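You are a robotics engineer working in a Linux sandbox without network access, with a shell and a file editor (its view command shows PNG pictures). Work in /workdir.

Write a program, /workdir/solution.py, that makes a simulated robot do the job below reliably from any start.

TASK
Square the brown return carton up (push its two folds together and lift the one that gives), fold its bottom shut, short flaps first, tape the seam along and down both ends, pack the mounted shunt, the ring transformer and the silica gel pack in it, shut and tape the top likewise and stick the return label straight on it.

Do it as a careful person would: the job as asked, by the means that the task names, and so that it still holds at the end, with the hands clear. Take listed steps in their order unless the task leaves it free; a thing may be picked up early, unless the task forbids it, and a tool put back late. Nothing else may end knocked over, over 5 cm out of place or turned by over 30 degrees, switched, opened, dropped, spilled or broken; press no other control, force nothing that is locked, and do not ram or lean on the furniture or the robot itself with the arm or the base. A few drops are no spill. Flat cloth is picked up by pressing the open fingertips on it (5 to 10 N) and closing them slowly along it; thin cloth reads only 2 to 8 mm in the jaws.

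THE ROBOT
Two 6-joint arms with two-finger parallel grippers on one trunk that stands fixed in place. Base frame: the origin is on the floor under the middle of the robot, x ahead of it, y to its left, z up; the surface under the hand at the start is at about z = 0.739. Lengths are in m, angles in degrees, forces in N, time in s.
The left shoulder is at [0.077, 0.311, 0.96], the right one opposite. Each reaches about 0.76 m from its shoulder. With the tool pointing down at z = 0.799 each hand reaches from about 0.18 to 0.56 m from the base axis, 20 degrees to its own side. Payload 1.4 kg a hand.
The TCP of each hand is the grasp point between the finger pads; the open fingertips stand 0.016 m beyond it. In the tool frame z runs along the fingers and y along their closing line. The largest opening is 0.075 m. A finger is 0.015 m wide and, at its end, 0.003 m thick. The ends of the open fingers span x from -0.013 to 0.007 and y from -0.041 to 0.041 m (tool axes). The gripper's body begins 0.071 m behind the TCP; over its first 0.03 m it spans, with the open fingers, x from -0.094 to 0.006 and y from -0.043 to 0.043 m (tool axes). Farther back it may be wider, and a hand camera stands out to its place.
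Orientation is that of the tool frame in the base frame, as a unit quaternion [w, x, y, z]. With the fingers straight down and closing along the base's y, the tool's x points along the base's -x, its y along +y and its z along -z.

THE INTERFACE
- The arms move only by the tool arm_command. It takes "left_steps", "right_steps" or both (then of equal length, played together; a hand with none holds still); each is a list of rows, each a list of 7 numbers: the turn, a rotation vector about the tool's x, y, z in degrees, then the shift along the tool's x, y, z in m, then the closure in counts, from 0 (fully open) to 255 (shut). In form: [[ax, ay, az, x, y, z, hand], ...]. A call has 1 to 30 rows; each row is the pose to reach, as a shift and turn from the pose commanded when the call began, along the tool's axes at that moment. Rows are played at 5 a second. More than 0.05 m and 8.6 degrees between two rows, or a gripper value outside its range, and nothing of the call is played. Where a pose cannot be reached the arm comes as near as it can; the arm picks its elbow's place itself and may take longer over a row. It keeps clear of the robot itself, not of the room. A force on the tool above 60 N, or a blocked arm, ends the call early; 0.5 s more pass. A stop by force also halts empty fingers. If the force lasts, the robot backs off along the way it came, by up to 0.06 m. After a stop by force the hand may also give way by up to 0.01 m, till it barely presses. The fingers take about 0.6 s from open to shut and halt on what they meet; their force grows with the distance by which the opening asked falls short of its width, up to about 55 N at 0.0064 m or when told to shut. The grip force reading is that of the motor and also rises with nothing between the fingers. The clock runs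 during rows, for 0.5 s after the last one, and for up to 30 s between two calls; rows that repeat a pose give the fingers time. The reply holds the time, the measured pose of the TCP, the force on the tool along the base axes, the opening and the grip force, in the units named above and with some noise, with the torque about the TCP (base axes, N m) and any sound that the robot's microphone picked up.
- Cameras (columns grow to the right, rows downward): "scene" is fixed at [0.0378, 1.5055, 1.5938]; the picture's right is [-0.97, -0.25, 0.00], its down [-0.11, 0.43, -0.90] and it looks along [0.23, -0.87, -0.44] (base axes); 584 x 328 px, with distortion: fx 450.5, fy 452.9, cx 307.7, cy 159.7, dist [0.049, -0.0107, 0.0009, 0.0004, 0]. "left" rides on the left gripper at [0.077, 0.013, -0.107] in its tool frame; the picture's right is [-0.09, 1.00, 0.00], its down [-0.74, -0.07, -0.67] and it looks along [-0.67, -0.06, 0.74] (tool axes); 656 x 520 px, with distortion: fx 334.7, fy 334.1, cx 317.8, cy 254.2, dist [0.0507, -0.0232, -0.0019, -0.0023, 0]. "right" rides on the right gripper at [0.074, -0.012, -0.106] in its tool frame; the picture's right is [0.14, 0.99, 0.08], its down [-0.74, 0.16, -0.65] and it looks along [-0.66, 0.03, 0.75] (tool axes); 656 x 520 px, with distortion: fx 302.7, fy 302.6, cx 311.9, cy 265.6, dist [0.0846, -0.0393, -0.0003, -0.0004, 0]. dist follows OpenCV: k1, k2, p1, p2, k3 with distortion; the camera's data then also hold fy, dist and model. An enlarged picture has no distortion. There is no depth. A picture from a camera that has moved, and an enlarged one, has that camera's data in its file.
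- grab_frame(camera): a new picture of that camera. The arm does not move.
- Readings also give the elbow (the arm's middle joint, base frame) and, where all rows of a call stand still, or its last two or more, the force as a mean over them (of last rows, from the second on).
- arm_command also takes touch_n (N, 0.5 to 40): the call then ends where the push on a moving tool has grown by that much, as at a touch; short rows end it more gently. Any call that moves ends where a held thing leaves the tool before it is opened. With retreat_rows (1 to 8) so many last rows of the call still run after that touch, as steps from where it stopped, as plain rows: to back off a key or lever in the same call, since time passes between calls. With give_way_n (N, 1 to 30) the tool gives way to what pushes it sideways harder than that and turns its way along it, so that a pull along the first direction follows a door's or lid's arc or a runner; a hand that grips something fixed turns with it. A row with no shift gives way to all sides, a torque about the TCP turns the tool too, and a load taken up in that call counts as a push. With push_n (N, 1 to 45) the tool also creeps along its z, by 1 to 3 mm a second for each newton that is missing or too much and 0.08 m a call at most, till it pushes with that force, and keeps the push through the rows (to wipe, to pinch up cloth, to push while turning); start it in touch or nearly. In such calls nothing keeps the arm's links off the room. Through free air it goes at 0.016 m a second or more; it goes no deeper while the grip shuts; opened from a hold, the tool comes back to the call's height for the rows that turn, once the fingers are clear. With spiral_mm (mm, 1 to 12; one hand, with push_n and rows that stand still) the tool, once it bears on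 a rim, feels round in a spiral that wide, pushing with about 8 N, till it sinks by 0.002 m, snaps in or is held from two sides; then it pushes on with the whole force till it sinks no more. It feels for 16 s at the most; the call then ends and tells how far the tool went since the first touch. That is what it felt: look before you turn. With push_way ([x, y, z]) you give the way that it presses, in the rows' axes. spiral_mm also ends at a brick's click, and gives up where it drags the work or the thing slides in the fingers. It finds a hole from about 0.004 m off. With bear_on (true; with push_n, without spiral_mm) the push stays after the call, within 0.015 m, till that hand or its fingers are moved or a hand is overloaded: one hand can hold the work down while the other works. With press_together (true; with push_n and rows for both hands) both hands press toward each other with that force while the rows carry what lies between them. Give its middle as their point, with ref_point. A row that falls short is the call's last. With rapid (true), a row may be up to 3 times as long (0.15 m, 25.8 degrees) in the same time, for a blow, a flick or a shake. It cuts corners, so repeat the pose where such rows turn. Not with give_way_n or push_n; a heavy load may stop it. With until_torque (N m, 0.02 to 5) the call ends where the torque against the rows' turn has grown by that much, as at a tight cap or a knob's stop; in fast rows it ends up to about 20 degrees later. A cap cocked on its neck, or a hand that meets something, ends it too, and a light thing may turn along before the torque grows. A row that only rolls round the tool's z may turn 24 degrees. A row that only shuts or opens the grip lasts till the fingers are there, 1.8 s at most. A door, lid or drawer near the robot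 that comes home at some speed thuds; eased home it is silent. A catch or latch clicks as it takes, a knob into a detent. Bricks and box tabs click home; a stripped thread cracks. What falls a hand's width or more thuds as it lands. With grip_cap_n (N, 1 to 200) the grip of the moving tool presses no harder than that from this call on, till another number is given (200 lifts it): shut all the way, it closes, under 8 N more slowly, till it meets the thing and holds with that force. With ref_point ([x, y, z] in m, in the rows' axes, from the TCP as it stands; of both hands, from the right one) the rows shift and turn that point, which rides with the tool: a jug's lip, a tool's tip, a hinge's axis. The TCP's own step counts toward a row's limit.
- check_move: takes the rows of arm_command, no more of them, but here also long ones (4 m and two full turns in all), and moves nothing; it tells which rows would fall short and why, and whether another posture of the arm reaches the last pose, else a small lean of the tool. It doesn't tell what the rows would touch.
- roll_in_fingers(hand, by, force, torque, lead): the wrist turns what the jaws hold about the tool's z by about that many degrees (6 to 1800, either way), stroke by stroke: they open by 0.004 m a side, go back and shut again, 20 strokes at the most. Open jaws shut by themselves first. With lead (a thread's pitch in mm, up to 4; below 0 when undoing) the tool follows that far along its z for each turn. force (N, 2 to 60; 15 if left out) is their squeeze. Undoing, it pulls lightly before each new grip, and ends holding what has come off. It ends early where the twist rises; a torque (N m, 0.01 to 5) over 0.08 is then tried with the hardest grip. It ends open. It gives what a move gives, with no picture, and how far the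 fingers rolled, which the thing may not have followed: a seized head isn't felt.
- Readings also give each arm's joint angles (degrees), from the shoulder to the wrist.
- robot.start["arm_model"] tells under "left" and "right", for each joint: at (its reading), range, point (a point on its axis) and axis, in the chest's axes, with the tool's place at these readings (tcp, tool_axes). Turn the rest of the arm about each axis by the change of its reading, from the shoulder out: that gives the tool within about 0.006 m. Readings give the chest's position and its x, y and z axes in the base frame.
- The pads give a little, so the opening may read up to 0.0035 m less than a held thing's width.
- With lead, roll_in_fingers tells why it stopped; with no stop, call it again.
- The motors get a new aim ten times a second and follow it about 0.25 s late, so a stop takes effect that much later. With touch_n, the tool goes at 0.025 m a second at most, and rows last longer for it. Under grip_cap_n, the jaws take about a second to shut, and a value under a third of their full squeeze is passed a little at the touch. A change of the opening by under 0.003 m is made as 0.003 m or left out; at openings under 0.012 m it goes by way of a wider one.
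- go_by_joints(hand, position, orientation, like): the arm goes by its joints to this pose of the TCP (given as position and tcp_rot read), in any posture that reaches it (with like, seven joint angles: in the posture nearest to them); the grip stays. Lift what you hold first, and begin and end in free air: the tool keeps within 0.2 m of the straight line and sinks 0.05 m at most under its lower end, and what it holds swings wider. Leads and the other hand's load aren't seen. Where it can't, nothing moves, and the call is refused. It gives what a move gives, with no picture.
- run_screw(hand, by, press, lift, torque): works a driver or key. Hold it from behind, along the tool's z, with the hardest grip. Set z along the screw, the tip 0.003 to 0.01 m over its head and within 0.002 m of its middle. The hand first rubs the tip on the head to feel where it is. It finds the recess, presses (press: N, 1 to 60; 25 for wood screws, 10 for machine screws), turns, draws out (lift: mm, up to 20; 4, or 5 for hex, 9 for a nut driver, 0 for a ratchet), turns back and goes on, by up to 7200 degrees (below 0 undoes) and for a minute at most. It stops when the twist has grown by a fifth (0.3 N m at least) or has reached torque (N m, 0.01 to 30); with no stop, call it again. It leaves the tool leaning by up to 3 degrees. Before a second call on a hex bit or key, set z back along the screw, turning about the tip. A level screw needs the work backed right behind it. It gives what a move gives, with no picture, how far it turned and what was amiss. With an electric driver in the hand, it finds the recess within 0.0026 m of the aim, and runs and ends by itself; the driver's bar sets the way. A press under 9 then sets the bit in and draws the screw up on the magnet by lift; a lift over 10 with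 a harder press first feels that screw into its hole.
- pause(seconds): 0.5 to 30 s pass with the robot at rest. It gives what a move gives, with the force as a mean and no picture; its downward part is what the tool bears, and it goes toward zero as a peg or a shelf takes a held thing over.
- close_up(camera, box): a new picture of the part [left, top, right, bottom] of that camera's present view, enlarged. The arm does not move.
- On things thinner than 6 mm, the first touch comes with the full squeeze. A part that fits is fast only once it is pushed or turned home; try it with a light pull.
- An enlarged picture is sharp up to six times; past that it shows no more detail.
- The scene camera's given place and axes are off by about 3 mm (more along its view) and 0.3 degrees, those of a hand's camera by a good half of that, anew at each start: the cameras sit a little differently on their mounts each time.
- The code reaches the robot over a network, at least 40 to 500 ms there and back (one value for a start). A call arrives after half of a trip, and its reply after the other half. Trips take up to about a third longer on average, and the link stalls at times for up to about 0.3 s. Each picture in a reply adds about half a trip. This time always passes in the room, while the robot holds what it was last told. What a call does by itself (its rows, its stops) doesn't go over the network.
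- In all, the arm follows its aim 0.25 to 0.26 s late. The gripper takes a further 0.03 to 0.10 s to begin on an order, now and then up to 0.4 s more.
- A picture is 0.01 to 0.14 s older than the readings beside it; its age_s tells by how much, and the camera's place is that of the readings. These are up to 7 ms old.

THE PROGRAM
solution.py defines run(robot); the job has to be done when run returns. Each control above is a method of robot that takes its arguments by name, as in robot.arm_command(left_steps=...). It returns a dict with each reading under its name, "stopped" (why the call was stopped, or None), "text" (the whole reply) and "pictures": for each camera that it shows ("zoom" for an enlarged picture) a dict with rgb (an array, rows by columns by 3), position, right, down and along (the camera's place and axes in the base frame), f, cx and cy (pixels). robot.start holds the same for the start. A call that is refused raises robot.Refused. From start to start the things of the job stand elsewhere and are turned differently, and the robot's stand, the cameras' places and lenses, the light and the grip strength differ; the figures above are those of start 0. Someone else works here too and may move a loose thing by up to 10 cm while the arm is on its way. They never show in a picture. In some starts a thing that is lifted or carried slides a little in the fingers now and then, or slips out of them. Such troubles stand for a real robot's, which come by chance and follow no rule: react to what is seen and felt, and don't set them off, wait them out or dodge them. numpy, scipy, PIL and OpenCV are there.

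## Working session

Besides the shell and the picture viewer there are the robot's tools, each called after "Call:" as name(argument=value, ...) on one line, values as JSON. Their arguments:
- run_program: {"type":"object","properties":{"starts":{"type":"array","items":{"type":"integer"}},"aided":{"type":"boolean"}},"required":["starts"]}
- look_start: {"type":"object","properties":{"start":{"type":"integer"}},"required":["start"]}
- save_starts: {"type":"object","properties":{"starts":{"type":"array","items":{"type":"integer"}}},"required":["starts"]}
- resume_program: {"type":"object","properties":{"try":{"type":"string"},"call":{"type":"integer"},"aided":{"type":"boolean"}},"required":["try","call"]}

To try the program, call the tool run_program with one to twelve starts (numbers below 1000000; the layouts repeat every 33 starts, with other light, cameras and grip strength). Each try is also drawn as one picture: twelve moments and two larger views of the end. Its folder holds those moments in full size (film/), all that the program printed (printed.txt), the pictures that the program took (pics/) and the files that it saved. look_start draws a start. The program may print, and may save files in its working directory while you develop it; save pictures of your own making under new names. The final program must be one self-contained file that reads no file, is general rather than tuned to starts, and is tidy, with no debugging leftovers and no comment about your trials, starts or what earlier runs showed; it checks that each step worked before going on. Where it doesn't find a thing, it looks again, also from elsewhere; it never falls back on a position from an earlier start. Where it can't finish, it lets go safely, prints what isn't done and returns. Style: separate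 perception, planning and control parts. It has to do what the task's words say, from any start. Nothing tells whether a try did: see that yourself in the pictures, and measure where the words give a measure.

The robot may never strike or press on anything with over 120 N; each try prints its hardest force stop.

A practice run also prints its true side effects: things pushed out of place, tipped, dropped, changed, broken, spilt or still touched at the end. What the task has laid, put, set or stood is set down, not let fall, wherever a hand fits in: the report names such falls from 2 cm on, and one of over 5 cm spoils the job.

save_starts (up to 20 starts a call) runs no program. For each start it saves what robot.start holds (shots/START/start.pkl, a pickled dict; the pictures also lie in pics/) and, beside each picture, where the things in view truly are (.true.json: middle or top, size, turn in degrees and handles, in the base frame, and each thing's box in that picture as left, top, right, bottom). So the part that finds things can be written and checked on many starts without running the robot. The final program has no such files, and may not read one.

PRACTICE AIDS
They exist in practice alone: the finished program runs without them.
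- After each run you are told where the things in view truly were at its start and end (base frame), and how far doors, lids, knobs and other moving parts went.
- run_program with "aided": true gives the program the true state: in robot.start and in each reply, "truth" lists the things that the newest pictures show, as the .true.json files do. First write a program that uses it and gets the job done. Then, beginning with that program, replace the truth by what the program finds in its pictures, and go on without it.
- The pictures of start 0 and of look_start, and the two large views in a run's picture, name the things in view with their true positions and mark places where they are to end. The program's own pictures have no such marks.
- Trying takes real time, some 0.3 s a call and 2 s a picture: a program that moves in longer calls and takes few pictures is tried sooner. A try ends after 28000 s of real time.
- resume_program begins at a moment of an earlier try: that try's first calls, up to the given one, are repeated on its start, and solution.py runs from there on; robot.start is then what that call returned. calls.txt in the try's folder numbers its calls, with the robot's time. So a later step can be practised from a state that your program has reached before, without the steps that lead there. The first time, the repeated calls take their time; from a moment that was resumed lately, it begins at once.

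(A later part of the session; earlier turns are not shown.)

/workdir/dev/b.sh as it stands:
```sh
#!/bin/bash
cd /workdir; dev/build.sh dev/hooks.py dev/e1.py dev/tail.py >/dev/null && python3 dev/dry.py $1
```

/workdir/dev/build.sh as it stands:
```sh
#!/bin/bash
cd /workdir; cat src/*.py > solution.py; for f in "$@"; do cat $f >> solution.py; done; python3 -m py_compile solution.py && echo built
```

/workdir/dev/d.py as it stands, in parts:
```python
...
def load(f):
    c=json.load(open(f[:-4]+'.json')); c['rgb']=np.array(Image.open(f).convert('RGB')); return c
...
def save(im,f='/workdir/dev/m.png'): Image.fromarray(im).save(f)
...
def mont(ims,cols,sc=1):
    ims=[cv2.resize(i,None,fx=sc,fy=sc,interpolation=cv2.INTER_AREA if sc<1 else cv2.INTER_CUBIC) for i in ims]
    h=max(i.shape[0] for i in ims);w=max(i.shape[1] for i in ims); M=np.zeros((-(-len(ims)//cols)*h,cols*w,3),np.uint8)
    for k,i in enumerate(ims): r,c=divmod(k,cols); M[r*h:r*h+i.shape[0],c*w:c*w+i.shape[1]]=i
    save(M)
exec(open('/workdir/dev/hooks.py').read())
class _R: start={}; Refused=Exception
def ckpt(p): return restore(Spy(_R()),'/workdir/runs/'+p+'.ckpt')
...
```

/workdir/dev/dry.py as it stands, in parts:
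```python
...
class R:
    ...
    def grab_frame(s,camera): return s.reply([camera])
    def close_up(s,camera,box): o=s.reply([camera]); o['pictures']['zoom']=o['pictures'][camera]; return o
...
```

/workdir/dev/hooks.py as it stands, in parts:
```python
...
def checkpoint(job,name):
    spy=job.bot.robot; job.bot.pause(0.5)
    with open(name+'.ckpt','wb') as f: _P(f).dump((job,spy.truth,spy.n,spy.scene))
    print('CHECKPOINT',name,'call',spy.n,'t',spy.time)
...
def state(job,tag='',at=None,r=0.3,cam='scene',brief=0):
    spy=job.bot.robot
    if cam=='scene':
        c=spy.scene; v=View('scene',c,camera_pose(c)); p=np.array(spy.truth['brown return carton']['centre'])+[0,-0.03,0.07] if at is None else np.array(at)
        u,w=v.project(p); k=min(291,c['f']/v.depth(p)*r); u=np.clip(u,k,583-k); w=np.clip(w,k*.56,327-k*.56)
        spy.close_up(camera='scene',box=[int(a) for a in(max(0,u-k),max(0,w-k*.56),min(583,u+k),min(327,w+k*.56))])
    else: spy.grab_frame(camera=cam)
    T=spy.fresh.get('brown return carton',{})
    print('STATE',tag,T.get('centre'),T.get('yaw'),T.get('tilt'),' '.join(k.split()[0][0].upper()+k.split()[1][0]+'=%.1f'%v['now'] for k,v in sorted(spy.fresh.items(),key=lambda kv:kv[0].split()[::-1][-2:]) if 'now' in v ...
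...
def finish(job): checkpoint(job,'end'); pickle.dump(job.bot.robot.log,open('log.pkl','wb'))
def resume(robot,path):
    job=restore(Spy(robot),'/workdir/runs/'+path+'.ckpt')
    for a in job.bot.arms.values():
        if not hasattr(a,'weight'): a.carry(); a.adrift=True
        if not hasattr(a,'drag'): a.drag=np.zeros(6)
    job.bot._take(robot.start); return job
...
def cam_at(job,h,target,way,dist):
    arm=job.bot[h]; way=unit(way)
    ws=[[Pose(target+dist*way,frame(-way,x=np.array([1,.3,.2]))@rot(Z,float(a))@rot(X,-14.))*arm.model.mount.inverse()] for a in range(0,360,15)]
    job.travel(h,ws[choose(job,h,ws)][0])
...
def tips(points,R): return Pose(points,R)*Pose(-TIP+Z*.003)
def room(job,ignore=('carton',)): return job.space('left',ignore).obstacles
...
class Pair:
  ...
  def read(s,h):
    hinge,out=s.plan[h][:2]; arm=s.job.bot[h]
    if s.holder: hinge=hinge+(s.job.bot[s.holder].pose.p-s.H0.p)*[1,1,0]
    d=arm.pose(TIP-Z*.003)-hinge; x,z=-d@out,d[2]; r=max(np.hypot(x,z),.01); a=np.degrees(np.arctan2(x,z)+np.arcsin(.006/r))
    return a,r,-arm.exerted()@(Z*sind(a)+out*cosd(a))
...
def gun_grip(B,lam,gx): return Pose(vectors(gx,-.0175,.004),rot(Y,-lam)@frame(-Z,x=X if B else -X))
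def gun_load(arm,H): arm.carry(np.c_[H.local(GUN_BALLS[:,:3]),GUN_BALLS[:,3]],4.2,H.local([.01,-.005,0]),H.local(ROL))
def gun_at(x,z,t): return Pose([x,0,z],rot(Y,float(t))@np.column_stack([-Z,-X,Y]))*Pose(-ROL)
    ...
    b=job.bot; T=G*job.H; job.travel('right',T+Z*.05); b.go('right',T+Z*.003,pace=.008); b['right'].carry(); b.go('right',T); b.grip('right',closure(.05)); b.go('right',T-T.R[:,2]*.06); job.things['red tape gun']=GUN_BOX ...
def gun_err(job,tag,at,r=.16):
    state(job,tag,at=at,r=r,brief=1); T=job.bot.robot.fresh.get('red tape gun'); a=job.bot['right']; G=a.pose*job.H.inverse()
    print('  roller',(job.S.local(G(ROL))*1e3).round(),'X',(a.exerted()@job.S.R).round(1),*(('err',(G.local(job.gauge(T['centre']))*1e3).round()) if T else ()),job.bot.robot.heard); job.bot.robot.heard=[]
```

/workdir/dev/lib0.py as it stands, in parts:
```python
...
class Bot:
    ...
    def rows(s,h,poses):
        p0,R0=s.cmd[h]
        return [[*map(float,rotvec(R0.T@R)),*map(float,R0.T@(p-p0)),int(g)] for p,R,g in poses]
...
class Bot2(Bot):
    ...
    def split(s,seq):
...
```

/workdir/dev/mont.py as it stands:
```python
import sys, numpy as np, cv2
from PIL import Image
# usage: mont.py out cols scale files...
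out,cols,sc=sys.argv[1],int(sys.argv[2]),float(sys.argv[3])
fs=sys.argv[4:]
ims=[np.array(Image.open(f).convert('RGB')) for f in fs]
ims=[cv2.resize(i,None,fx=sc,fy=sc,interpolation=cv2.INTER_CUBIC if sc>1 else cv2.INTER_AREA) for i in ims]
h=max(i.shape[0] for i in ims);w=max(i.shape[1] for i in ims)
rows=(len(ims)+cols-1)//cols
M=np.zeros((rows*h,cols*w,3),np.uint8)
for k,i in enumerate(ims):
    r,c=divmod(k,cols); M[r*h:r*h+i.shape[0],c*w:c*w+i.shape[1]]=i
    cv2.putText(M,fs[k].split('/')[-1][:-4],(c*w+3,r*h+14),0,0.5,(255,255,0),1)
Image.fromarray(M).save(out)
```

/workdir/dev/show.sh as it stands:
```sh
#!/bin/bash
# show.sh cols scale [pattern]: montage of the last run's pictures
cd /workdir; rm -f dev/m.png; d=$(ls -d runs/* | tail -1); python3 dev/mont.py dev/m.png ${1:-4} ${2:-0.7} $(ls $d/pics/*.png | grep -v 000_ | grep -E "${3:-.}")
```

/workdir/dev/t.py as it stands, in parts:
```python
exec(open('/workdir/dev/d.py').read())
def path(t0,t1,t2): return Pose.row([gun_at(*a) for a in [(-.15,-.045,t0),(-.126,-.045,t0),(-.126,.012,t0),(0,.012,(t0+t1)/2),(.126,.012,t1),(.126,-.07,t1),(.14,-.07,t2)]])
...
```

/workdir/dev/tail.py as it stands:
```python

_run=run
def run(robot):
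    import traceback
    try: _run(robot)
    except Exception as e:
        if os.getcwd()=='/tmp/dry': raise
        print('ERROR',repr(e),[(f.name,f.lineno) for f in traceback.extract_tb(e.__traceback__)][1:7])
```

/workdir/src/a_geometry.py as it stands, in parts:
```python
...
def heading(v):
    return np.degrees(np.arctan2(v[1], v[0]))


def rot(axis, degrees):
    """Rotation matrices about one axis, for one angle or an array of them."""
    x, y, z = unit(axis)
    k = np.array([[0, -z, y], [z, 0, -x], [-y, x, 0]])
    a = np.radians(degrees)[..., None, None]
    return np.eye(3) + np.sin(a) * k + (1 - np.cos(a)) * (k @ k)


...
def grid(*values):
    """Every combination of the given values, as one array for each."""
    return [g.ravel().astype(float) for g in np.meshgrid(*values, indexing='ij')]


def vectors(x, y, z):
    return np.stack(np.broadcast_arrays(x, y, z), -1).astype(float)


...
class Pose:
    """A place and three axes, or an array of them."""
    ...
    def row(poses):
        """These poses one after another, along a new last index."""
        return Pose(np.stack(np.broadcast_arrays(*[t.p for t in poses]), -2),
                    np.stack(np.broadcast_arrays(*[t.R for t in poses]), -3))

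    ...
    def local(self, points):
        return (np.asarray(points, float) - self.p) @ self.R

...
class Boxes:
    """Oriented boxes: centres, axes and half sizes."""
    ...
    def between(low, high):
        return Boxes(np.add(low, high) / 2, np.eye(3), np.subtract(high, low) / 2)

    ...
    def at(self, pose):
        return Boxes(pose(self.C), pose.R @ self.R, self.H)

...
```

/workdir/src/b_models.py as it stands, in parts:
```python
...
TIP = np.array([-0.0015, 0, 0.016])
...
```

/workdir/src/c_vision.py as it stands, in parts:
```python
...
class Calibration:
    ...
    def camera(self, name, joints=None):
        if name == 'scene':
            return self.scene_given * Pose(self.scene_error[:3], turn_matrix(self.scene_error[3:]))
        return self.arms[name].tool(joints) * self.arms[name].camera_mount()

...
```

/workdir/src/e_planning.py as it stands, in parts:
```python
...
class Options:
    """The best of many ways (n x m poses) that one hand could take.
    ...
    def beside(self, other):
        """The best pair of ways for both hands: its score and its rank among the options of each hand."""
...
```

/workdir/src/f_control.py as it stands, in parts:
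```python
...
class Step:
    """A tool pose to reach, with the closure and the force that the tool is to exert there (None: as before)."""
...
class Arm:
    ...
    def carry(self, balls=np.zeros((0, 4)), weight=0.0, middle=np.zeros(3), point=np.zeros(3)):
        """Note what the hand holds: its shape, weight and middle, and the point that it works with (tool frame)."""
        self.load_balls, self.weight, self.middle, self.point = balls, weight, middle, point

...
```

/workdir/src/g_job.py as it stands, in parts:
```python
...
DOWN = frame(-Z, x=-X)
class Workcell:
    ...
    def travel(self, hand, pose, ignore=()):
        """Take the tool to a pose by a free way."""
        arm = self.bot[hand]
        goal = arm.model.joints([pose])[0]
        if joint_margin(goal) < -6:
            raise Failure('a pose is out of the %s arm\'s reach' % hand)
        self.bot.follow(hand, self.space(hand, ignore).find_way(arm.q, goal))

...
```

Call:
resume_program(try="042_start9", call=251, aided=true)

```text
start 9: the program ran to its end; ended at 573 s after 17 calls; force stops 0; side effects: ret gun is still touched; picture: runs/043_start9/film.png
truly, at the start (base frame, m): brown return carton middle [0.489, 0.125, 0.747], turned -80.0 degrees; mounted shunt middle [0.491, 0.417, 0.76], turned -88.0 degrees; brown return carton inside top [0.441, 0.117, 0.824], turned -80.0 degrees; ring transformer middle [0.707, 0.185, 0.764], turned -98.0 degrees; silica gel pack middle [0.705, 0.329, 0.761], turned 49.0 degrees; return label middle [0.583, -0.429, 0.821], turned -127.0 degrees; brown return carton back bottom flap middle [0.423, -0.038, 0.757], turned to 0.0 degrees (shut 90.0, open 0.0); brown return carton left bottom flap middle [0.395, 0.145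, 0.754], turned to 0.0 degrees (shut 90.0, open 0.0); brown return carton front bottom flap middle [0.397, 0.109, 0.747], turned to 0.0 degrees (shut 90.0, open 0.0); brown return carton back wall middle [0.515, -0.022, 0.757], turned to 178.0 degrees (shut 90.0, open 0.0); brown return carton left wall middle [0.483, 0.16, 0.754], turned to 2.0 degrees (shut 90.0, open 0.0); brown return carton left top flap middle [0.572, 0.175, 0.754], turned to 0.0 degrees (shut 90.0, open 0.0); brown return carton back top flap middle [0.608, -0.006, 0.757], turned to 0.0 degrees (shut 90.0, open 0.0); brown return carton front top flap middle [0.582, 0.142, 0.747], turned to 0.0 degrees (shut 90.0, open 0.0); red tape gun middle [0.594, -0.266, 0.775], turned -14.0 degrees
truly, at the end (base frame, m): brown return carton middle [0.397, -0.049, 0.877], turned -44.0 degrees; mounted shunt middle [0.491, 0.417, 0.76], turned -88.0 degrees; brown return carton inside top [0.451, 0.006, 0.927], turned -44.0 degrees; ring transformer middle [0.707, 0.185, 0.764], turned -98.0 degrees; silica gel pack middle [0.705, 0.329, 0.761], turned 49.0 degrees; return label middle [0.583, -0.429, 0.821], turned -127.0 degrees; brown return carton front bottom flap middle [0.424, -0.021, 0.933], turned to 90.4 degrees (shut 90.0, open 0.0); brown return carton back bottom flap middle [0.482, 0.03, 0.933], turned to 90.4 degrees (shut 90.0, open 0.0); brown return carton left bottom flap middle [0.399, 0.054, 0.927], turned to 92.8 degrees (shut 90.0, open 0.0); red tape gun middle [0.544, -0.088, 1.055], turned 140.0 degrees; brown return carton back wall middle [0.509, 0.057, 0.877], turned to 92.5 degrees (shut 90.0, open 0.0); brown return carton left wall middle [0.373, 0.082, 0.877], turned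 to 87.5 degrees (shut 90.0, open 0.0); brown return carton right wall middle [0.533, -0.074, 0.877], turned to 87.5 degrees (shut 90.0, open 0.0); brown return carton left top flap middle [0.373, 0.082, 0.787], turned to 0.0 degrees (shut 90.0, open 0.0); brown return carton back top flap middle [0.508, 0.056, 0.783], turned to 1.6 degrees (shut 90.0, open 0.0)
truly, parts that move: brown return carton back bottom flap turns from 90 (shut) to 0 (open) degrees: 0 at the start, 0 to 90.4 on the way, 90.4 at the end; brown return carton left bottom flap turns from 90 (shut) to 0 (open) degrees: 0 at the start, 0 to 92.9 on the way, 92.8 at the end; brown return carton front bottom flap turns from 90 (shut) to 0 (open) degrees: 0 at the start, -0.9 to 90.4 on the way, 90.4 at the end; brown return carton back wall turns from 90 (shut) to 0 (open) degrees: 178 at the start, 89.6 to 178 on the way, 92.5 at the end; brown return carton left wall turns from 90 (shut) to 0 (open) degrees: 2 at the start, 2 to 90.4 on the way, 87.5 at the end; brown return carton left top flap turns from 90 (shut) to 0 (open) degrees: 0 at the start, 0 to 0 on the way, 0 at the end; brown return carton back top flap turns from 90 (shut) to 0 (open) degrees: 0 at the start, 0 to 6.2 on the way, 1.6 at the end; brown return carton front top flap turns from 90 (shut) to 0 (open) degrees: 0 at the start, -3.1 to 2.2 on the way, 0.3 at the end
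STATE  [0.397, -0.049, 0.877] -44.0 90 Bb=90.4 Fb=90.4 Ft=0.3  roller [-125.   -1.  -48.] X [2.7 1.  0.4] err [-0.  3.  2.] []
STATE  [0.397, -0.049, 0.877] -44.0 90 Bb=90.4 Fb=90.4 Ft=0.3  roller [-119.   -1.    7.] X [0.6 0.5 0.3] err [1. 1. 2.] []
STATE  [0.397, -0.049, 0.877] -44.0 90 Bb=90.4 Fb=90.4 Ft=0.3  roller [-85.   4.  13.] X [-0.6 -0.1  0.6] err [1. 1. 1.] []
NOTE 258 heard rip, rip, rip
STATE  [0.397, -0.049, 0.877] -44.0 90 Bb=90.4 Fb=90.4 Ft=0.3  roller [-27.   8.  10.] X [ 0.3  0.6 -3.4] err [-1. -0.  1.] ['rip, rip, rip']
CHECKPOINT third call 261 t 564.4
STATE  [0.397, -0.049, 0.877] -44.0 90 Bb=90.4 Fb=90.4 Ft=0.3  roller [-29.   8.  10.] X [-1.   2.1 -1.2] err [ 1. -2.  1.] []
STATE  [0.397, -0.049, 0.877] -44.0 90 Bb=90.4 Fb=90.4 Ft=0.3  roller [-29.   8.  10.] X [-1.1  2.2 -1.2] err [ 1. -2.  1.] []
CHECKPOINT end call 268 t 572.5
```

```bash
cd /workdir && python3 dev/mont.py dev/m.png 3 1 $(ls runs/043_start9/pics/*zoom.png)
```

```text
(no output)
```

View /workdir/dev/m.png

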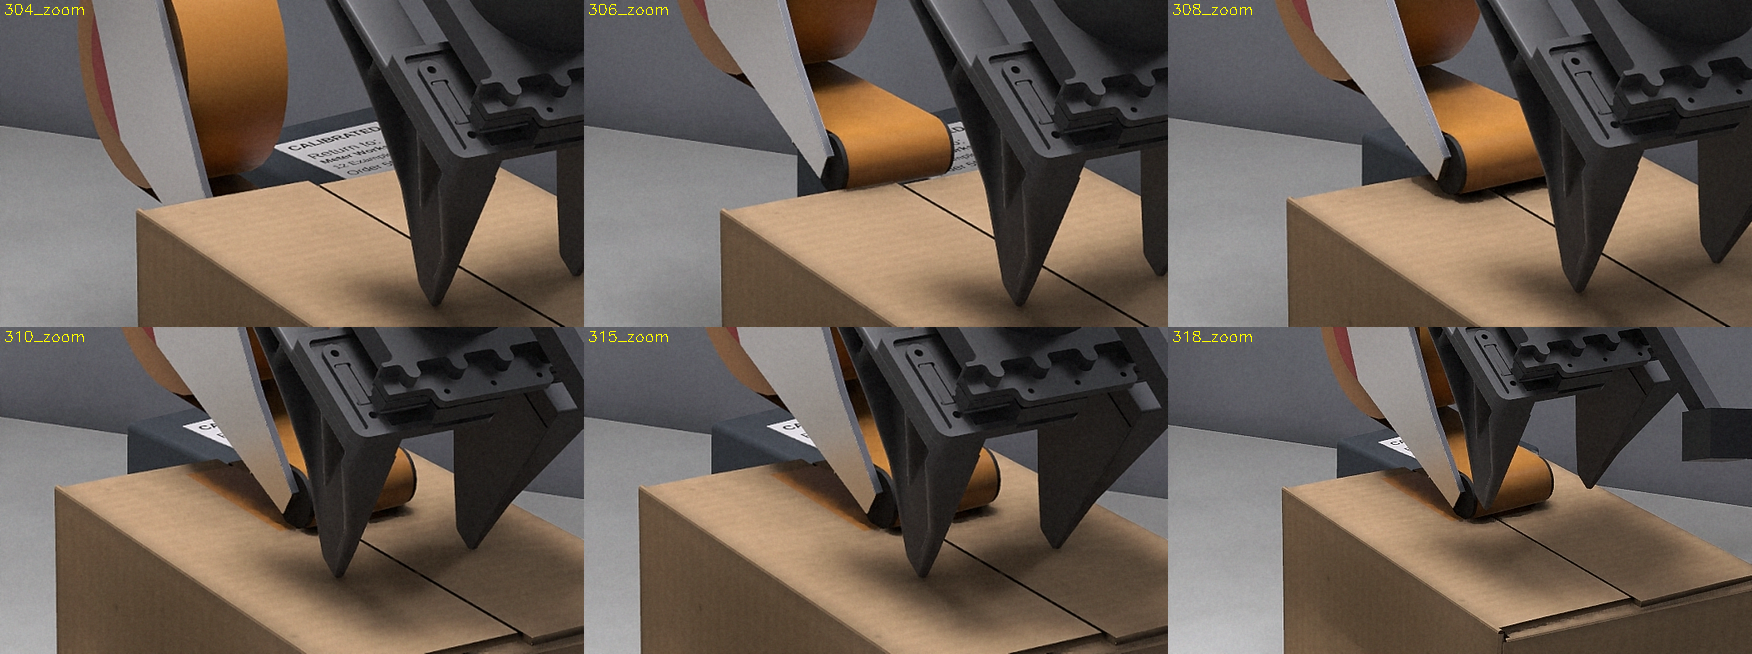

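```bash
cd /workdir && cat > dev/e1.py <<'E'
def run(robot):
    job=resume(robot,'043_start9/end'); b=job.bot; S,H=job.S,job.H
    def go(*rows,r=.13):
        b.go('right',*[Step(S*gun_at(x,z,t)*H,force=S.R@[fx,0,fz]) for x,z,t,fx,fz in rows],pace=.005); gun_err(job,'',S([rows[-1][0]-.03,0,0.0]),r)
    b.go('left',b['left'].goal+S.R@[.06,0,.03]); job.travel('left',Pose([.25,.55,1.0],rot(Z,50.)@DOWN))
    go((.02,.012,-10,0,-5),(.1,.012,0,0,-5)); checkpoint(job,'along')
    go((.105,.012,0,0,0),(.14,.012,0,0,0))
    go((.185,.012,0,0,0))
    go((.18,-.015,0,0,0))
    go((.175,-.03,-10,0,0))
    go((.175,-.04,-25,0,0))
    go((.18,-.05,-40,0,0))
    go((.2,-.06,-40,0,0))
    go((.22,-.0,-20,0,0),r=.18)
    finish(job)
E
dev/b.sh
```

```text
DRY OK t=43
```

Call:
resume_program(try="043_start9", call=268, aided=true)

```text
start 9: the program ran to its end; ended at 622 s after 23 calls; force stops 0; side effects: ret gun is still touched; picture: runs/044_start9/film.png
truly, at the start (base frame, m): brown return carton middle [0.489, 0.125, 0.747], turned -80.0 degrees; mounted shunt middle [0.491, 0.417, 0.76], turned -88.0 degrees; brown return carton inside top [0.441, 0.117, 0.824], turned -80.0 degrees; ring transformer middle [0.707, 0.185, 0.764], turned -98.0 degrees; silica gel pack middle [0.705, 0.329, 0.761], turned 49.0 degrees; return label middle [0.583, -0.429, 0.821], turned -127.0 degrees; brown return carton back bottom flap middle [0.423, -0.038, 0.757], turned to 0.0 degrees (shut 90.0, open 0.0); brown return carton left bottom flap middle [0.395, 0.145, 0.754], turned to 0.0 degrees (shut 90.0, open 0.0); brown return carton front bottom flap middle [0.397, 0.109, 0.747], turned to 0.0 degrees (shut 90.0, open 0.0); brown return carton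 back wall middle [0.515, -0.022, 0.757], turned to 178.0 degrees (shut 90.0, open 0.0); brown return carton left wall middle [0.483, 0.16, 0.754], turned to 2.0 degrees (shut 90.0, open 0.0); brown return carton left top flap middle [0.572, 0.175, 0.754], turned to 0.0 degrees (shut 90.0, open 0.0); brown return carton back top flap middle [0.608, -0.006, 0.757], turned to 0.0 degrees (shut 90.0, open 0.0); brown return carton front top flap middle [0.582, 0.142, 0.747], turned to 0.0 degrees (shut 90.0, open 0.0); red tape gun middle [0.594, -0.266, 0.775], turned -14.0 degrees
truly, at the end (base frame, m): brown return carton middle [0.393, -0.056, 0.877], turned -37.0 degrees; mounted shunt middle [0.491, 0.417, 0.76], turned -88.0 degrees; brown return carton inside top [0.439, 0.006, 0.927], turned -37.0 degrees; ring transformer middle [0.707, 0.185, 0.764], turned -98.0 degrees; silica gel pack middle [0.705, 0.329, 0.761], turned 49.0 degrees; return label middle [0.583, -0.429, 0.821], turned -127.0 degrees; red tape gun middle [0.362, 0.088, 1.046], turned 137.0 degrees; brown return carton left bottom flap middle [0.382, 0.047, 0.927], turned to 92.6 degrees (shut 90.0, open 0.0); brown return carton back bottom flap middle [0.467, 0.033, 0.933], turned to 90.4 degrees (shut 90.0, open 0.0); brown return carton front bottom flap middle [0.416, -0.025, 0.933], turned to 90.3 degrees (shut 90.0, open 0.0); brown return carton left wall middle [0.352, 0.071, 0.877], turned to 87.5 degrees (shut 90.0, open 0.0); brown return carton right bottom flap middle [0.502, -0.039, 0.926], turned to 94.6 degrees (shut 90.0, open 0.0); brown return carton back wall middle [0.49, 0.064, 0.877], turned to 92.5 degrees (shut 90.0, open 0.0); brown return carton left top flap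 middle [0.352, 0.071, 0.787], turned to 0.0 degrees (shut 90.0, open 0.0); brown return carton right wall middle [0.532, -0.062, 0.877], turned to 87.5 degrees (shut 90.0, open 0.0); brown return carton back top flap middle [0.49, 0.064, 0.783], turned to 0.2 degrees (shut 90.0, open 0.0)
truly, parts that move: brown return carton back bottom flap turns from 90 (shut) to 0 (open) degrees: 0 at the start, 0 to 90.4 on the way, 90.4 at the end; brown return carton left bottom flap turns from 90 (shut) to 0 (open) degrees: 0 at the start, 0 to 92.8 on the way, 92.6 at the end; brown return carton front bottom flap turns from 90 (shut) to 0 (open) degrees: 0 at the start, 0 to 90.4 on the way, 90.3 at the end; brown return carton back wall turns from 90 (shut) to 0 (open) degrees: 178 at the start, 92.5 to 178 on the way, 92.5 at the end; brown return carton left wall turns from 90 (shut) to 0 (open) degrees: 2 at the start, 2 to 87.5 on the way, 87.5 at the end; brown return carton left top flap turns from 90 (shut) to 0 (open) degrees: 0 at the start, 0 to 0 on the way, 0 at the end; brown return carton back top flap turns from 90 (shut) to 0 (open) degrees: 0 at the start, 0 to 2 on the way, 0.2 at the end; brown return carton front top flap turns from 90 (shut) to 0 (open) degrees: 0 at the start, 0 to 0 on the way, 0 at the end
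NOTE 271 heard rip, rip, rip
STATE  [0.396, -0.048, 0.878] -44.0 90 Bb=90.4 Fb=90.3 Bt=1.6  roller [98.  2.  9.] X [-0.1  1.3 -3. ] err [-2. -0.  2.] ['rip, rip, rip', 'rip, rip, rip']
CHECKPOINT along call 274 t 591.3
STATE  [0.397, -0.049, 0.877] -44.0 90 Bb=90.4 Fb=90.4 Bt=1.6  roller [141.   2.  11.] X [ 0.  -0.5 -0.1] err [-1. -1.  2.] []
STATE  [0.397, -0.049, 0.877] -44.0 90 Bb=90.4 Fb=90.4 Bt=1.6  roller [186.   3.   9.] X [-0.2  0.8  1. ] err [-0. -1.  2.] []
STATE  [0.397, -0.049, 0.877] -44.0 90 Bb=90.4 Fb=90.4 Bt=1.6  roller [182.  -2.  -9.] X [-0.8  1.1  1.1] err [-0. -3.  2.] []
STATE  [0.397, -0.049, 0.877] -44.0 90 Bb=90.4 Fb=90.4 Bt=1.6  roller [175.  -1. -31.] X [-0.7  2.   2.4] err [ 1. -2.  2.] []
STATE  [0.397, -0.049, 0.877] -44.0 90 Bb=90.4 Fb=90.4 Bt=1.6  roller [177. -15. -14.] X [ 0.2 -0.  -1.8] err [-1. -3.  1.] []
STATE  [0.398, -0.048, 0.877] -44.0 90 Bb=90.4 Fb=90.4 Bt=2.0  roller [180. -30.  11.] X [ 1.2 -0.7 -4.4] err [-2. -3. -0.] []
STATE  [0.398, -0.048, 0.877] -44.0 90 Bb=90.4 Fb=90.3 Bt=2.0  roller [196. -40.  12.] X [ 1.4 -0.1 -4.8] err [-4. -1.  0.] ['snap']
STATE  [0.393, -0.056, 0.877] -37.0 90 Bb=90.4 Fb=90.3 Bt=0.2  roller [220.   2.  -3.] X [ 0.1 -0.4 -0.3] err [0. 1. 2.] []
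CHECKPOINT end call 291 t 621.7
```

```bash
cd /workdir && dev/show.sh 3 1 zoom
```

```text
(no output)
```

View /workdir/dev/m.png

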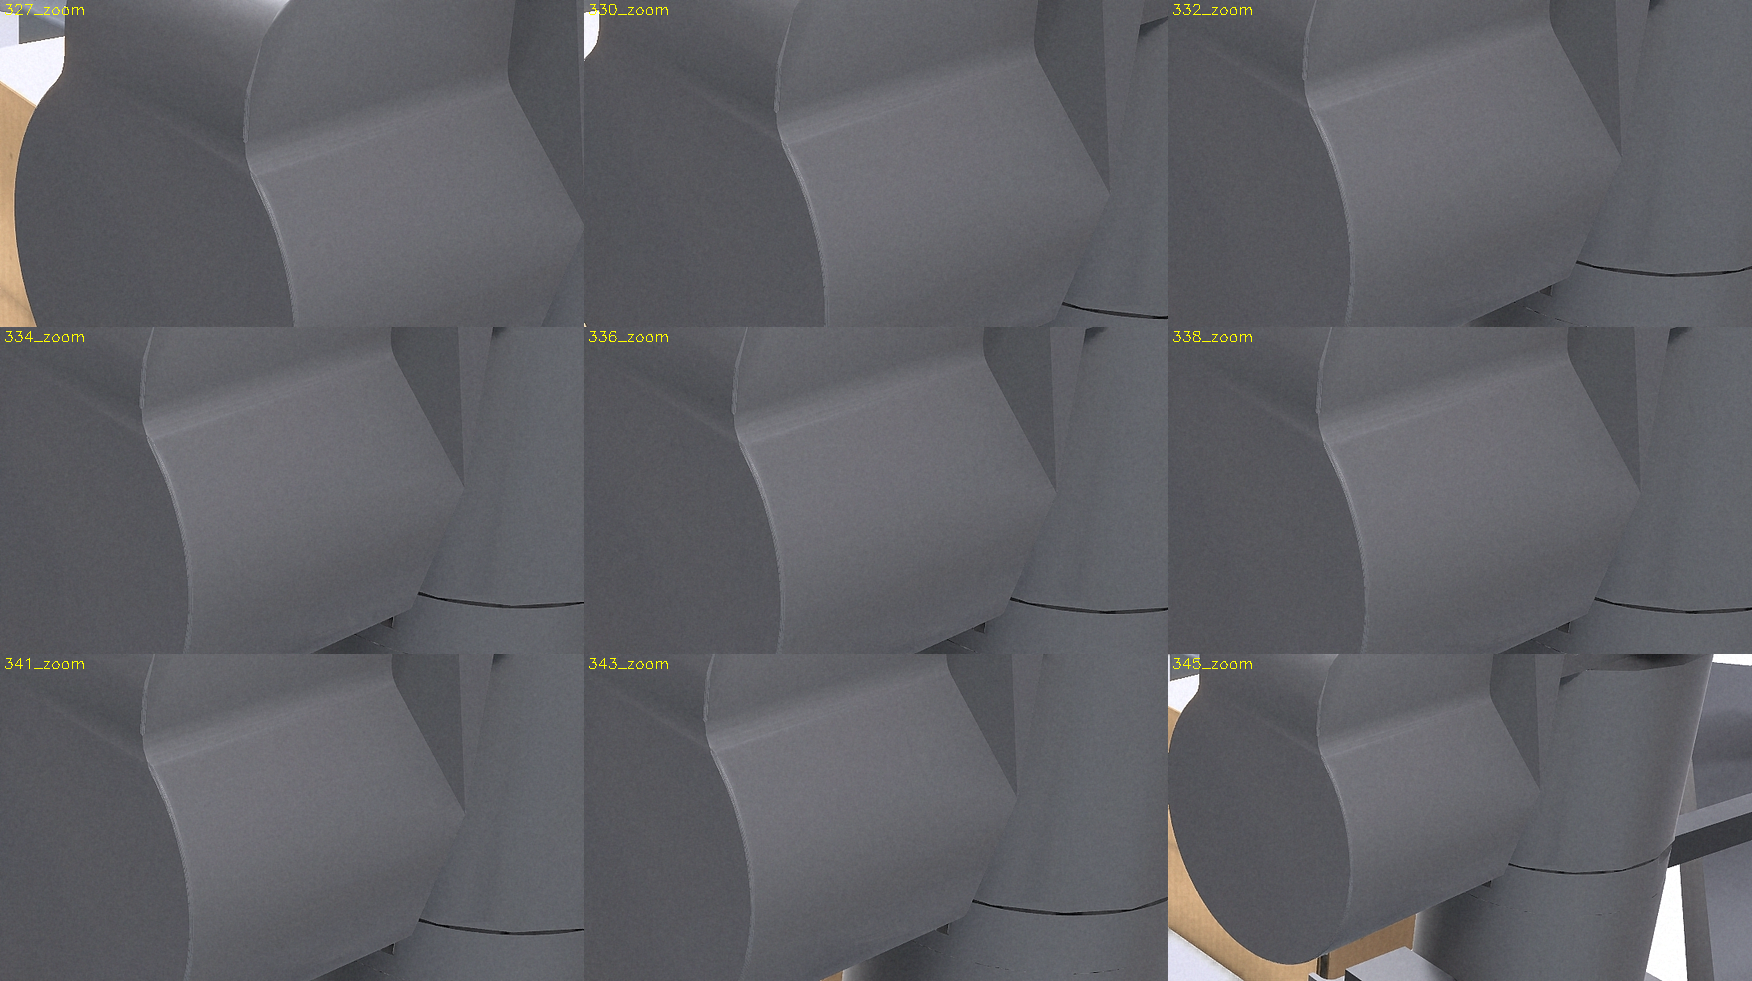

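```bash
cd /workdir && python3 -c "
from PIL import Image
im=Image.open('runs/044_start9/film.png'); print(im.size); w,h=im.size; im.crop((0,int(h*.55),w,h)).save('dev/m.png')"
```

```text
(1280, 1000)
```

View /workdir/dev/m.png

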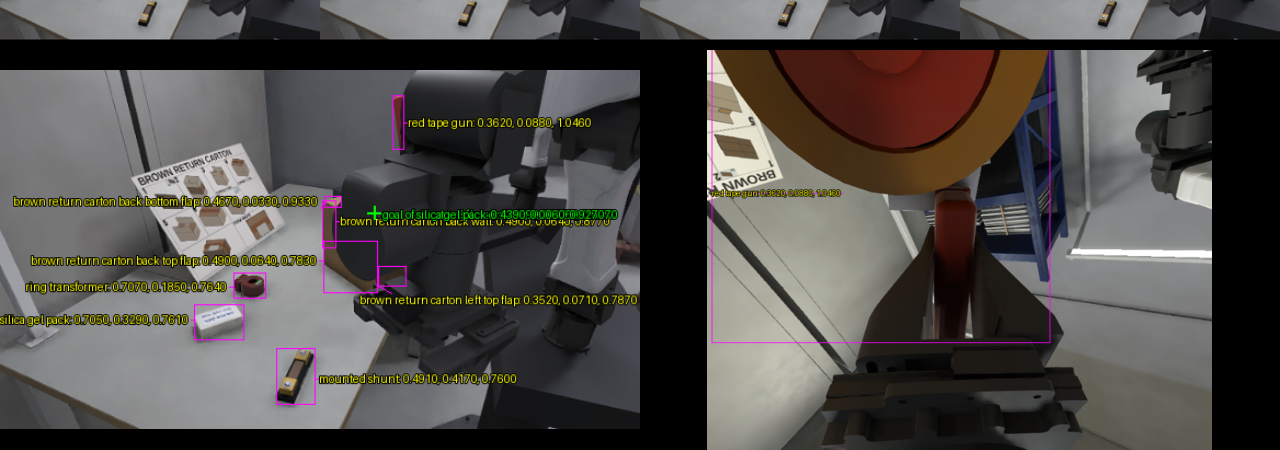

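```bash
cd /workdir && python3 - <<'E'
s=open('dev/hooks.py').read()
s=s.replace("    else: spy.grab_frame(camera=cam)\n","""    elif at is None: spy.grab_frame(camera=cam)
    else:
        d=job.bot.calibration.camera(cam,job.bot[cam].q).local(at); u,w=d[:2]/d[2]*320+[328,260]; k=320*r/d[2]; u,w=np.clip(u,k,655-k),np.clip(w,k*.8,519-k*.8)
        spy.close_up(camera=cam,box=[int(a) for a in(max(0,u-k),max(0,w-k*.8),min(655,u+k),min(519,w+k*.8))])
""")
s=s.replace("def gun_err(job,tag,at,r=.16):","def gun_err(job,tag,at,r=.16,cam='scene'):").replace("state(job,tag,at=at,r=r,brief=1)","state(job,tag,at=at,r=r,brief=1,cam=cam)")
open('dev/hooks.py','w').write(s)
E
cat > dev/up.py <<'E'
# montage of the last run's pictures, each turned so that world z is up
exec(open('/workdir/dev/d.py').read())
d=sorted(glob.glob('/workdir/runs/*'))[-1]; ims=[]
for f in sorted(glob.glob(d+'/pics/*%s*.png'%sys.argv[3]))[int(sys.argv[4]) if len(sys.argv)>4 else 0:]:
    c=load(f); a=np.degrees(np.arctan2(c['right'][2],-c['down'][2])); h,w=c['rgb'].shape[:2]
    im=cv2.warpAffine(c['rgb'],cv2.getRotationMatrix2D((w/2,h/2),a,1),(w,h)); cv2.putText(im,f.split('/')[-1],(3,22),0,.8,(255,255,0),2); ims.append(im)
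mont(ims,int(sys.argv[1]),float(sys.argv[2]))
E
cat > dev/e1.py <<'E'
def run(robot):
    job=resume(robot,'044_start9/along'); b=job.bot; S,H=job.S,job.H
    def go(*rows,r=.1):
        b.go('right',*[Step(S*gun_at(x,z,t)*H,force=S.R@[fx,0,fz]) for x,z,t,fx,fz in rows],pace=.005); gun_err(job,'',S([.13,0,0.0]),r,'left')
    cam_at(job,'left',S([.14,0,0]),S.R@[.7,-.7,.25],.3)
    go((.105,.012,0,0,0),(.14,.012,0,0,0))
    go((.185,.012,10,0,0))
    go((.23,.012,30,0,0))
    go((.17,-.02,50,0,0))
    go((.14,-.05,50,0,0))
    go((.145,-.05,38,0,0))
    go((.16,-.05,25,0,0))
    go((.18,-.05,10,0,0))
    finish(job)
E
dev/b.sh
```

```text
CHOOSE left 3 of 24 margin 7.1 gap 0.141 [[-11.0, -3.0, 110.0, 74.0, 40.0, -111.0], [-11.0, -3.0, 110.0, 74.0, 40.0, -111.0]]
DRY OK t=37
```

Call:
resume_program(try="044_start9", call=274, aided=true)

```text
start 9: the program ran to its end; ended at 633 s after 19 calls; force stops 0; side effects: ret gun is still touched; picture: runs/045_start9/film.png
truly, at the start (base frame, m): brown return carton middle [0.489, 0.125, 0.747], turned -80.0 degrees; mounted shunt middle [0.491, 0.417, 0.76], turned -88.0 degrees; brown return carton inside top [0.441, 0.117, 0.824], turned -80.0 degrees; ring transformer middle [0.707, 0.185, 0.764], turned -98.0 degrees; silica gel pack middle [0.705, 0.329, 0.761], turned 49.0 degrees; return label middle [0.583, -0.429, 0.821], turned -127.0 degrees; brown return carton back bottom flap middle [0.423, -0.038, 0.757], turned to 0.0 degrees (shut 90.0, open 0.0); brown return carton left bottom flap middle [0.395, 0.145, 0.754], turned to 0.0 degrees (shut 90.0, open 0.0); brown return carton front bottom flap middle [0.397, 0.109, 0.747], turned to 0.0 degrees (shut 90.0, open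 0.0); brown return carton back wall middle [0.515, -0.022, 0.757], turned to 178.0 degrees (shut 90.0, open 0.0); brown return carton left wall middle [0.483, 0.16, 0.754], turned to 2.0 degrees (shut 90.0, open 0.0); brown return carton left top flap middle [0.572, 0.175, 0.754], turned to 0.0 degrees (shut 90.0, open 0.0); brown return carton back top flap middle [0.608, -0.006, 0.757], turned to 0.0 degrees (shut 90.0, open 0.0); brown return carton front top flap middle [0.582, 0.142, 0.747], turned to 0.0 degrees (shut 90.0, open 0.0); red tape gun middle [0.594, -0.266, 0.775], turned -14.0 degrees
truly, at the end (base frame, m): brown return carton middle [0.397, -0.049, 0.877], turned -44.0 degrees; mounted shunt middle [0.491, 0.417, 0.76], turned -88.0 degrees; brown return carton inside top [0.451, 0.006, 0.927], turned -44.0 degrees; ring transformer middle [0.707, 0.185, 0.764], turned -98.0 degrees; silica gel pack middle [0.705, 0.329, 0.761], turned 49.0 degrees; return label middle [0.583, -0.429, 0.821], turned -127.0 degrees; red tape gun middle [0.338, 0.115, 1.034], turned -41.0 degrees; brown return carton left bottom flap middle [0.399, 0.054, 0.927], turned to 92.8 degrees (shut 90.0, open 0.0); brown return carton left wall middle [0.373, 0.082, 0.877], turned to 87.5 degrees (shut 90.0, open 0.0); brown return carton front bottom flap middle [0.424, -0.021, 0.933], turned to 90.4 degrees (shut 90.0, open 0.0); brown return carton back bottom flap middle [0.482, 0.03, 0.933], turned to 90.4 degrees (shut 90.0, open 0.0); brown return carton left top flap middle [0.373, 0.082, 0.787], turned to 0.0 degrees (shut 90.0, open 0.0); brown return carton back wall middle [0.509, 0.057, 0.877], turned to 92.5 degrees (shut 90.0, open 0.0); brown return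 carton back top flap middle [0.508, 0.056, 0.783], turned to 1.6 degrees (shut 90.0, open 0.0); brown return carton right wall middle [0.533, -0.074, 0.877], turned to 87.5 degrees (shut 90.0, open 0.0); brown return carton right top flap middle [0.533, -0.074, 0.787], turned to -0.0 degrees (shut 90.0, open 0.0)
truly, parts that move: brown return carton back bottom flap turns from 90 (shut) to 0 (open) degrees: 0 at the start, 0 to 90.4 on the way, 90.4 at the end; brown return carton left bottom flap turns from 90 (shut) to 0 (open) degrees: 0 at the start, 0 to 92.8 on the way, 92.8 at the end; brown return carton front bottom flap turns from 90 (shut) to 0 (open) degrees: 0 at the start, 0 to 90.4 on the way, 90.4 at the end; brown return carton back wall turns from 90 (shut) to 0 (open) degrees: 178 at the start, 92.5 to 178 on the way, 92.5 at the end; brown return carton left wall turns from 90 (shut) to 0 (open) degrees: 2 at the start, 2 to 87.5 on the way, 87.5 at the end; brown return carton left top flap turns from 90 (shut) to 0 (open) degrees: 0 at the start, 0 to 0 on the way, 0 at the end; brown return carton back top flap turns from 90 (shut) to 0 (open) degrees: 0 at the start, 0 to 1.6 on the way, 1.6 at the end; brown return carton front top flap turns from 90 (shut) to 0 (open) degrees: 0 at the start, 0 to 0 on the way, 0 at the end
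STATE  [0.397, -0.049, 0.877] -44.0 90 Bb=90.4 Fb=90.4 Bt=1.6  roller [141.   2.  11.] X [-0.  -0.6 -0.2] err [ 0. -1.  2.] []
STATE  [0.397, -0.049, 0.877] -44.0 90 Bb=90.4 Fb=90.4 Bt=1.6  roller [187.   2.  10.] X [-0.3  0.3  0.8] err [-0. -1.  2.] []
NOTE 281 heard snap
STATE  [0.397, -0.049, 0.877] -44.0 90 Bb=90.4 Fb=90.4 Bt=1.6  roller [232.   2.  10.] X [-0.2 -0.3  0.6] err [-0. -2.  1.] ['snap']
STATE  [0.397, -0.049, 0.877] -44.0 90 Bb=90.4 Fb=90.4 Bt=1.6  roller [173.  -2. -18.] X [-0.2 -0.1  0.2] err [-1. -2.  0.] []
STATE  [0.397, -0.049, 0.877] -44.0 90 Bb=90.4 Fb=90.4 Bt=1.6  roller [142.  -2. -54.] X [-0.1  0.1  0.3] err [-4. -5.  1.] []
STATE  [0.397, -0.049, 0.877] -44.0 90 Bb=90.4 Fb=90.4 Bt=1.6  roller [147.  -4. -49.] X [-0.   0.2 -0.2] err [-2. -4.  2.] []
STATE  [0.397, -0.049, 0.877] -44.0 90 Bb=90.4 Fb=90.4 Bt=1.6  roller [162.  -3. -49.] X [-0.1  0.2  0.1] err [-1. -5.  2.] []
STATE  [0.397, -0.049, 0.877] -44.0 90 Bb=90.4 Fb=90.4 Bt=1.6  roller [182.  -3. -48.] X [-0.1 -0.  -0.2] err [ 0. -4.  1.] []
CHECKPOINT end call 293 t 632.7
```

```bash
cd /workdir && python3 dev/up.py 4 0.7 zoom
```

```text
(no output)
```

View /workdir/dev/m.png

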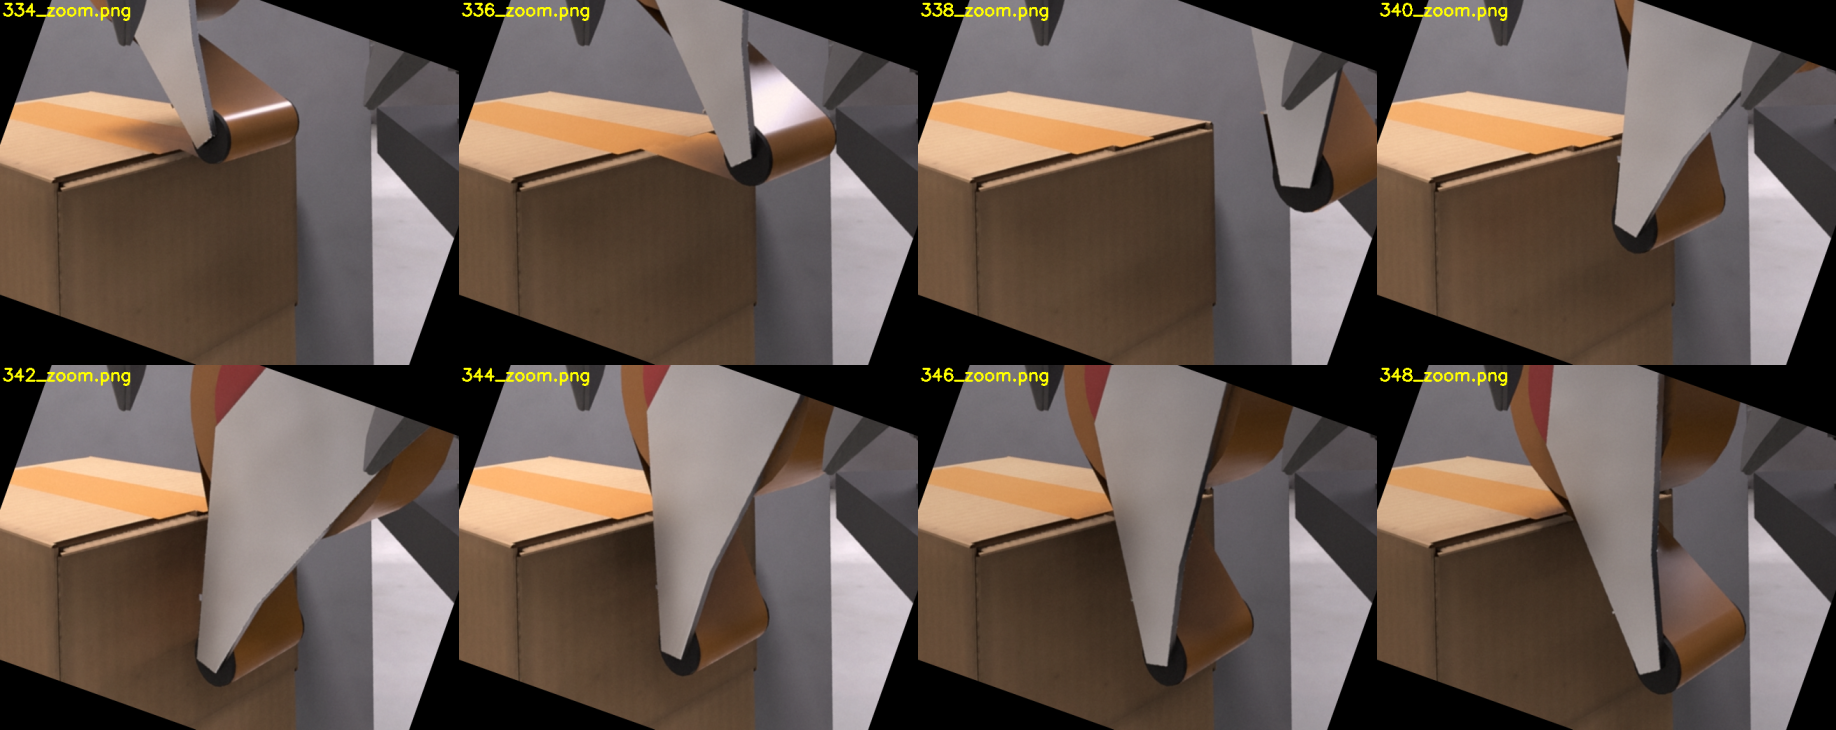

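```bash
cd /workdir
cat > dev/t.py <<'E'
exec(open('/workdir/dev/d.py').read())
job=ckpt('042_start9/ready'); b=job.bot; job.things={'p':Boxes.between([.68,-.2,.7],[1.2,.3,1.01])}
def sched(t0,t1): return [(-.15,-.045,t0),(-.126,-.045,t0),(-.126,.012,t0),(-.06,.012,t0),(.02,.012,(t0+t1)/2),(.1,.012,t1),(.126,.012,t1),(.126,-.055,t1),(.14,-.055,25)]
import io,contextlib
for top in (.935,.86):
 for x,y in ((.38,0),(.44,0),(.5,0),(.44,.08),(.44,-.08)):
  for dh in (-8,0,8):
    hd=heading([.06-x,.3-y])+dh; S=Pose([x,y,top],rot(Z,hd)); lam=np.arange(0,26,5.); H=gun_grip(1,lam,-.055); gun_load(b['right'],H[2])
    P=S*Pose.row([gun_at(*a) for a in sched(-10,43)]); Fs=np.array([[0,0,0],[5,0,0],[0,0,0],[0,0,-5],[0,0,-5],[0,0,-5],[0,0,0],[-5,0,0],[0,0,0]])@S.R.T
    R=Options(b['right'],P[None]*H[:,None],room(job),opening=.022,forces=Fs,keep=1)
    sx,az,el,sp=grid((-.04,0,.04),range(30,121,15),(30,45,60),range(0,360,30))
    T=S*tips(vectors(sx,-.058,.003),rot(Z,az+0.)@rot(Y,90+el)@rot(Z,sp)); b['left'].carry(point=TIP)
    L=Options(b['left'],Pose.row([T]*9),room(job),Boxes.between([-.114,-.079,-.1],[.114,.079,0]).at(S),forces=-13*Z,bare=.012,keep=200)
    print(top,x,y,round(hd),end=' '); s,i,j=R.beside(L); k=L.index[j]; print('    ',lam[R.index[i]],sx[k],az[k],el[k],sp[k])
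E
python3 dev/t.py | paste - -
```

```text
0.935 0.38 0 129 DBG pair [31. -3. inf] [ 7. 99.  1.] 0.004	     0.0 0.04 120.0 30.0 270.0
0.935 0.38 0 137 DBG pair [33. -7. inf] [15. 91.  4.] 0.009	     0.0 -0.04 120.0 45.0 270.0
0.935 0.38 0 145 DBG pair [25. -9. inf] [ 16. 110.   6.] 0.007	     0.0 -0.04 120.0 60.0 270.0
0.935 0.44 0 134 DBG pair [34. 26. inf] [ 1. 55.  1.] 0.008	     5.0 0.04 120.0 30.0 270.0
0.935 0.44 0 142 DBG pair [26. 19. inf] [13. 75.  4.] 0.006	     20.0 0.0 120.0 45.0 270.0
0.935 0.44 0 150 DBG pair [20. -6. inf] [ 15. 109.   6.] 0.026	     15.0 0.0 120.0 60.0 270.0
0.935 0.5 0 138 DBG pair [ 19. -33.  inf] [ 1. 75. -4.] -0.002	     15.0 0.04 120.0 45.0 150.0
0.935 0.5 0 146 DBG pair [  8. -56.  inf] [ 9. 63.  4.] 0.02	     10.0 0.04 120.0 45.0 270.0
0.935 0.5 0 154 DBG pair [ 11. -71.  inf] [29. 90.  4.] 0.007	     0.0 0.04 120.0 45.0 270.0
0.935 0.44 0.08 142 DBG pair [33. 14. inf] [ 4. 54.  1.] 0.002	     15.0 0.0 120.0 30.0 270.0
0.935 0.44 0.08 150 DBG pair [11. -6. inf] [15. 66.  4.] 0.011	     15.0 -0.04 120.0 45.0 270.0
0.935 0.44 0.08 158 DBG pair [ 16. -28.  inf] [16. 90.  6.] 0.018	     5.0 -0.04 120.0 60.0 270.0
0.935 0.44 -0.08 127 DBG pair [30. 43. inf] [ 6. 74. -4.] 0.006	     0.0 0.04 120.0 45.0 180.0
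0.935 0.44 -0.08 135 DBG pair [23. 36. inf] [ 4. 86.  4.] 0.007	     0.0 0.04 120.0 45.0 270.0
0.935 0.44 -0.08 143 DBG pair [16. 25. inf] [ 12. 101.   6.] 0.023	     15.0 0.04 120.0 60.0 270.0
0.86 0.38 0 129 DBG pair [24. -4. inf] [17. 84.  1.] 0.002	     0.0 0.04 120.0 30.0 0.0
0.86 0.38 0 137 DBG pair [22. -9. inf] [ 39. 115.   4.] 0.007	     0.0 0.04 120.0 45.0 270.0
0.86 0.38 0 145 DBG pair [ 16. -10.  inf] [ 32. 101.   6.] 0.007	     0.0 -0.04 120.0 60.0 270.0
0.86 0.44 0 134 DBG pair [34. 25. inf] [16. 55.  1.] 0.006	     5.0 0.04 120.0 30.0 270.0
0.86 0.44 0 142 DBG pair [28. 18. inf] [ 39. 113.   4.] 0.014	     20.0 0.04 120.0 45.0 0.0
0.86 0.44 0 150 DBG pair [19.  1. inf] [32. 85.  6.] 0.023	     25.0 0.0 120.0 60.0 270.0
0.86 0.5 0 138 DBG pair [ 19. -25.  inf] [19. 46. -8.] -0.004	     25.0 0.04 120.0 30.0 180.0
0.86 0.5 0 146 DBG pair [  5. -52.  inf] [25. 84.  1.] 0.018	     20.0 0.04 120.0 30.0 0.0
0.86 0.5 0 154 DBG pair [  7. -77.  inf] [30. 77.  6.] 0.027	     10.0 0.04 120.0 60.0 300.0
0.86 0.44 0.08 142 DBG pair [36. 10. inf] [  2. 114.   1.] 0.005	     10.0 0.04 120.0 60.0 150.0
0.86 0.44 0.08 150 DBG pair [10. -0. inf] [ 39. 113.   4.] 0.012	     25.0 0.04 120.0 45.0 0.0
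0.86 0.44 0.08 158 DBG pair [ 14. -23.  inf] [ 38. 103.   6.] 0.026	     15.0 0.0 120.0 60.0 270.0
0.86 0.44 -0.08 127 DBG pair [20. 43. inf] [ 9. 60.  0.] 0.004	     0.0 0.04 120.0 30.0 330.0
0.86 0.44 -0.08 135 DBG pair [22. 39. inf] [23. 70.  4.] 0.019	     5.0 0.04 120.0 45.0 270.0
0.86 0.44 -0.08 143 DBG pair [18. 27. inf] [ 30. 102.   6.] 0.029	     20.0 0.04 120.0 60.0 270.0
```

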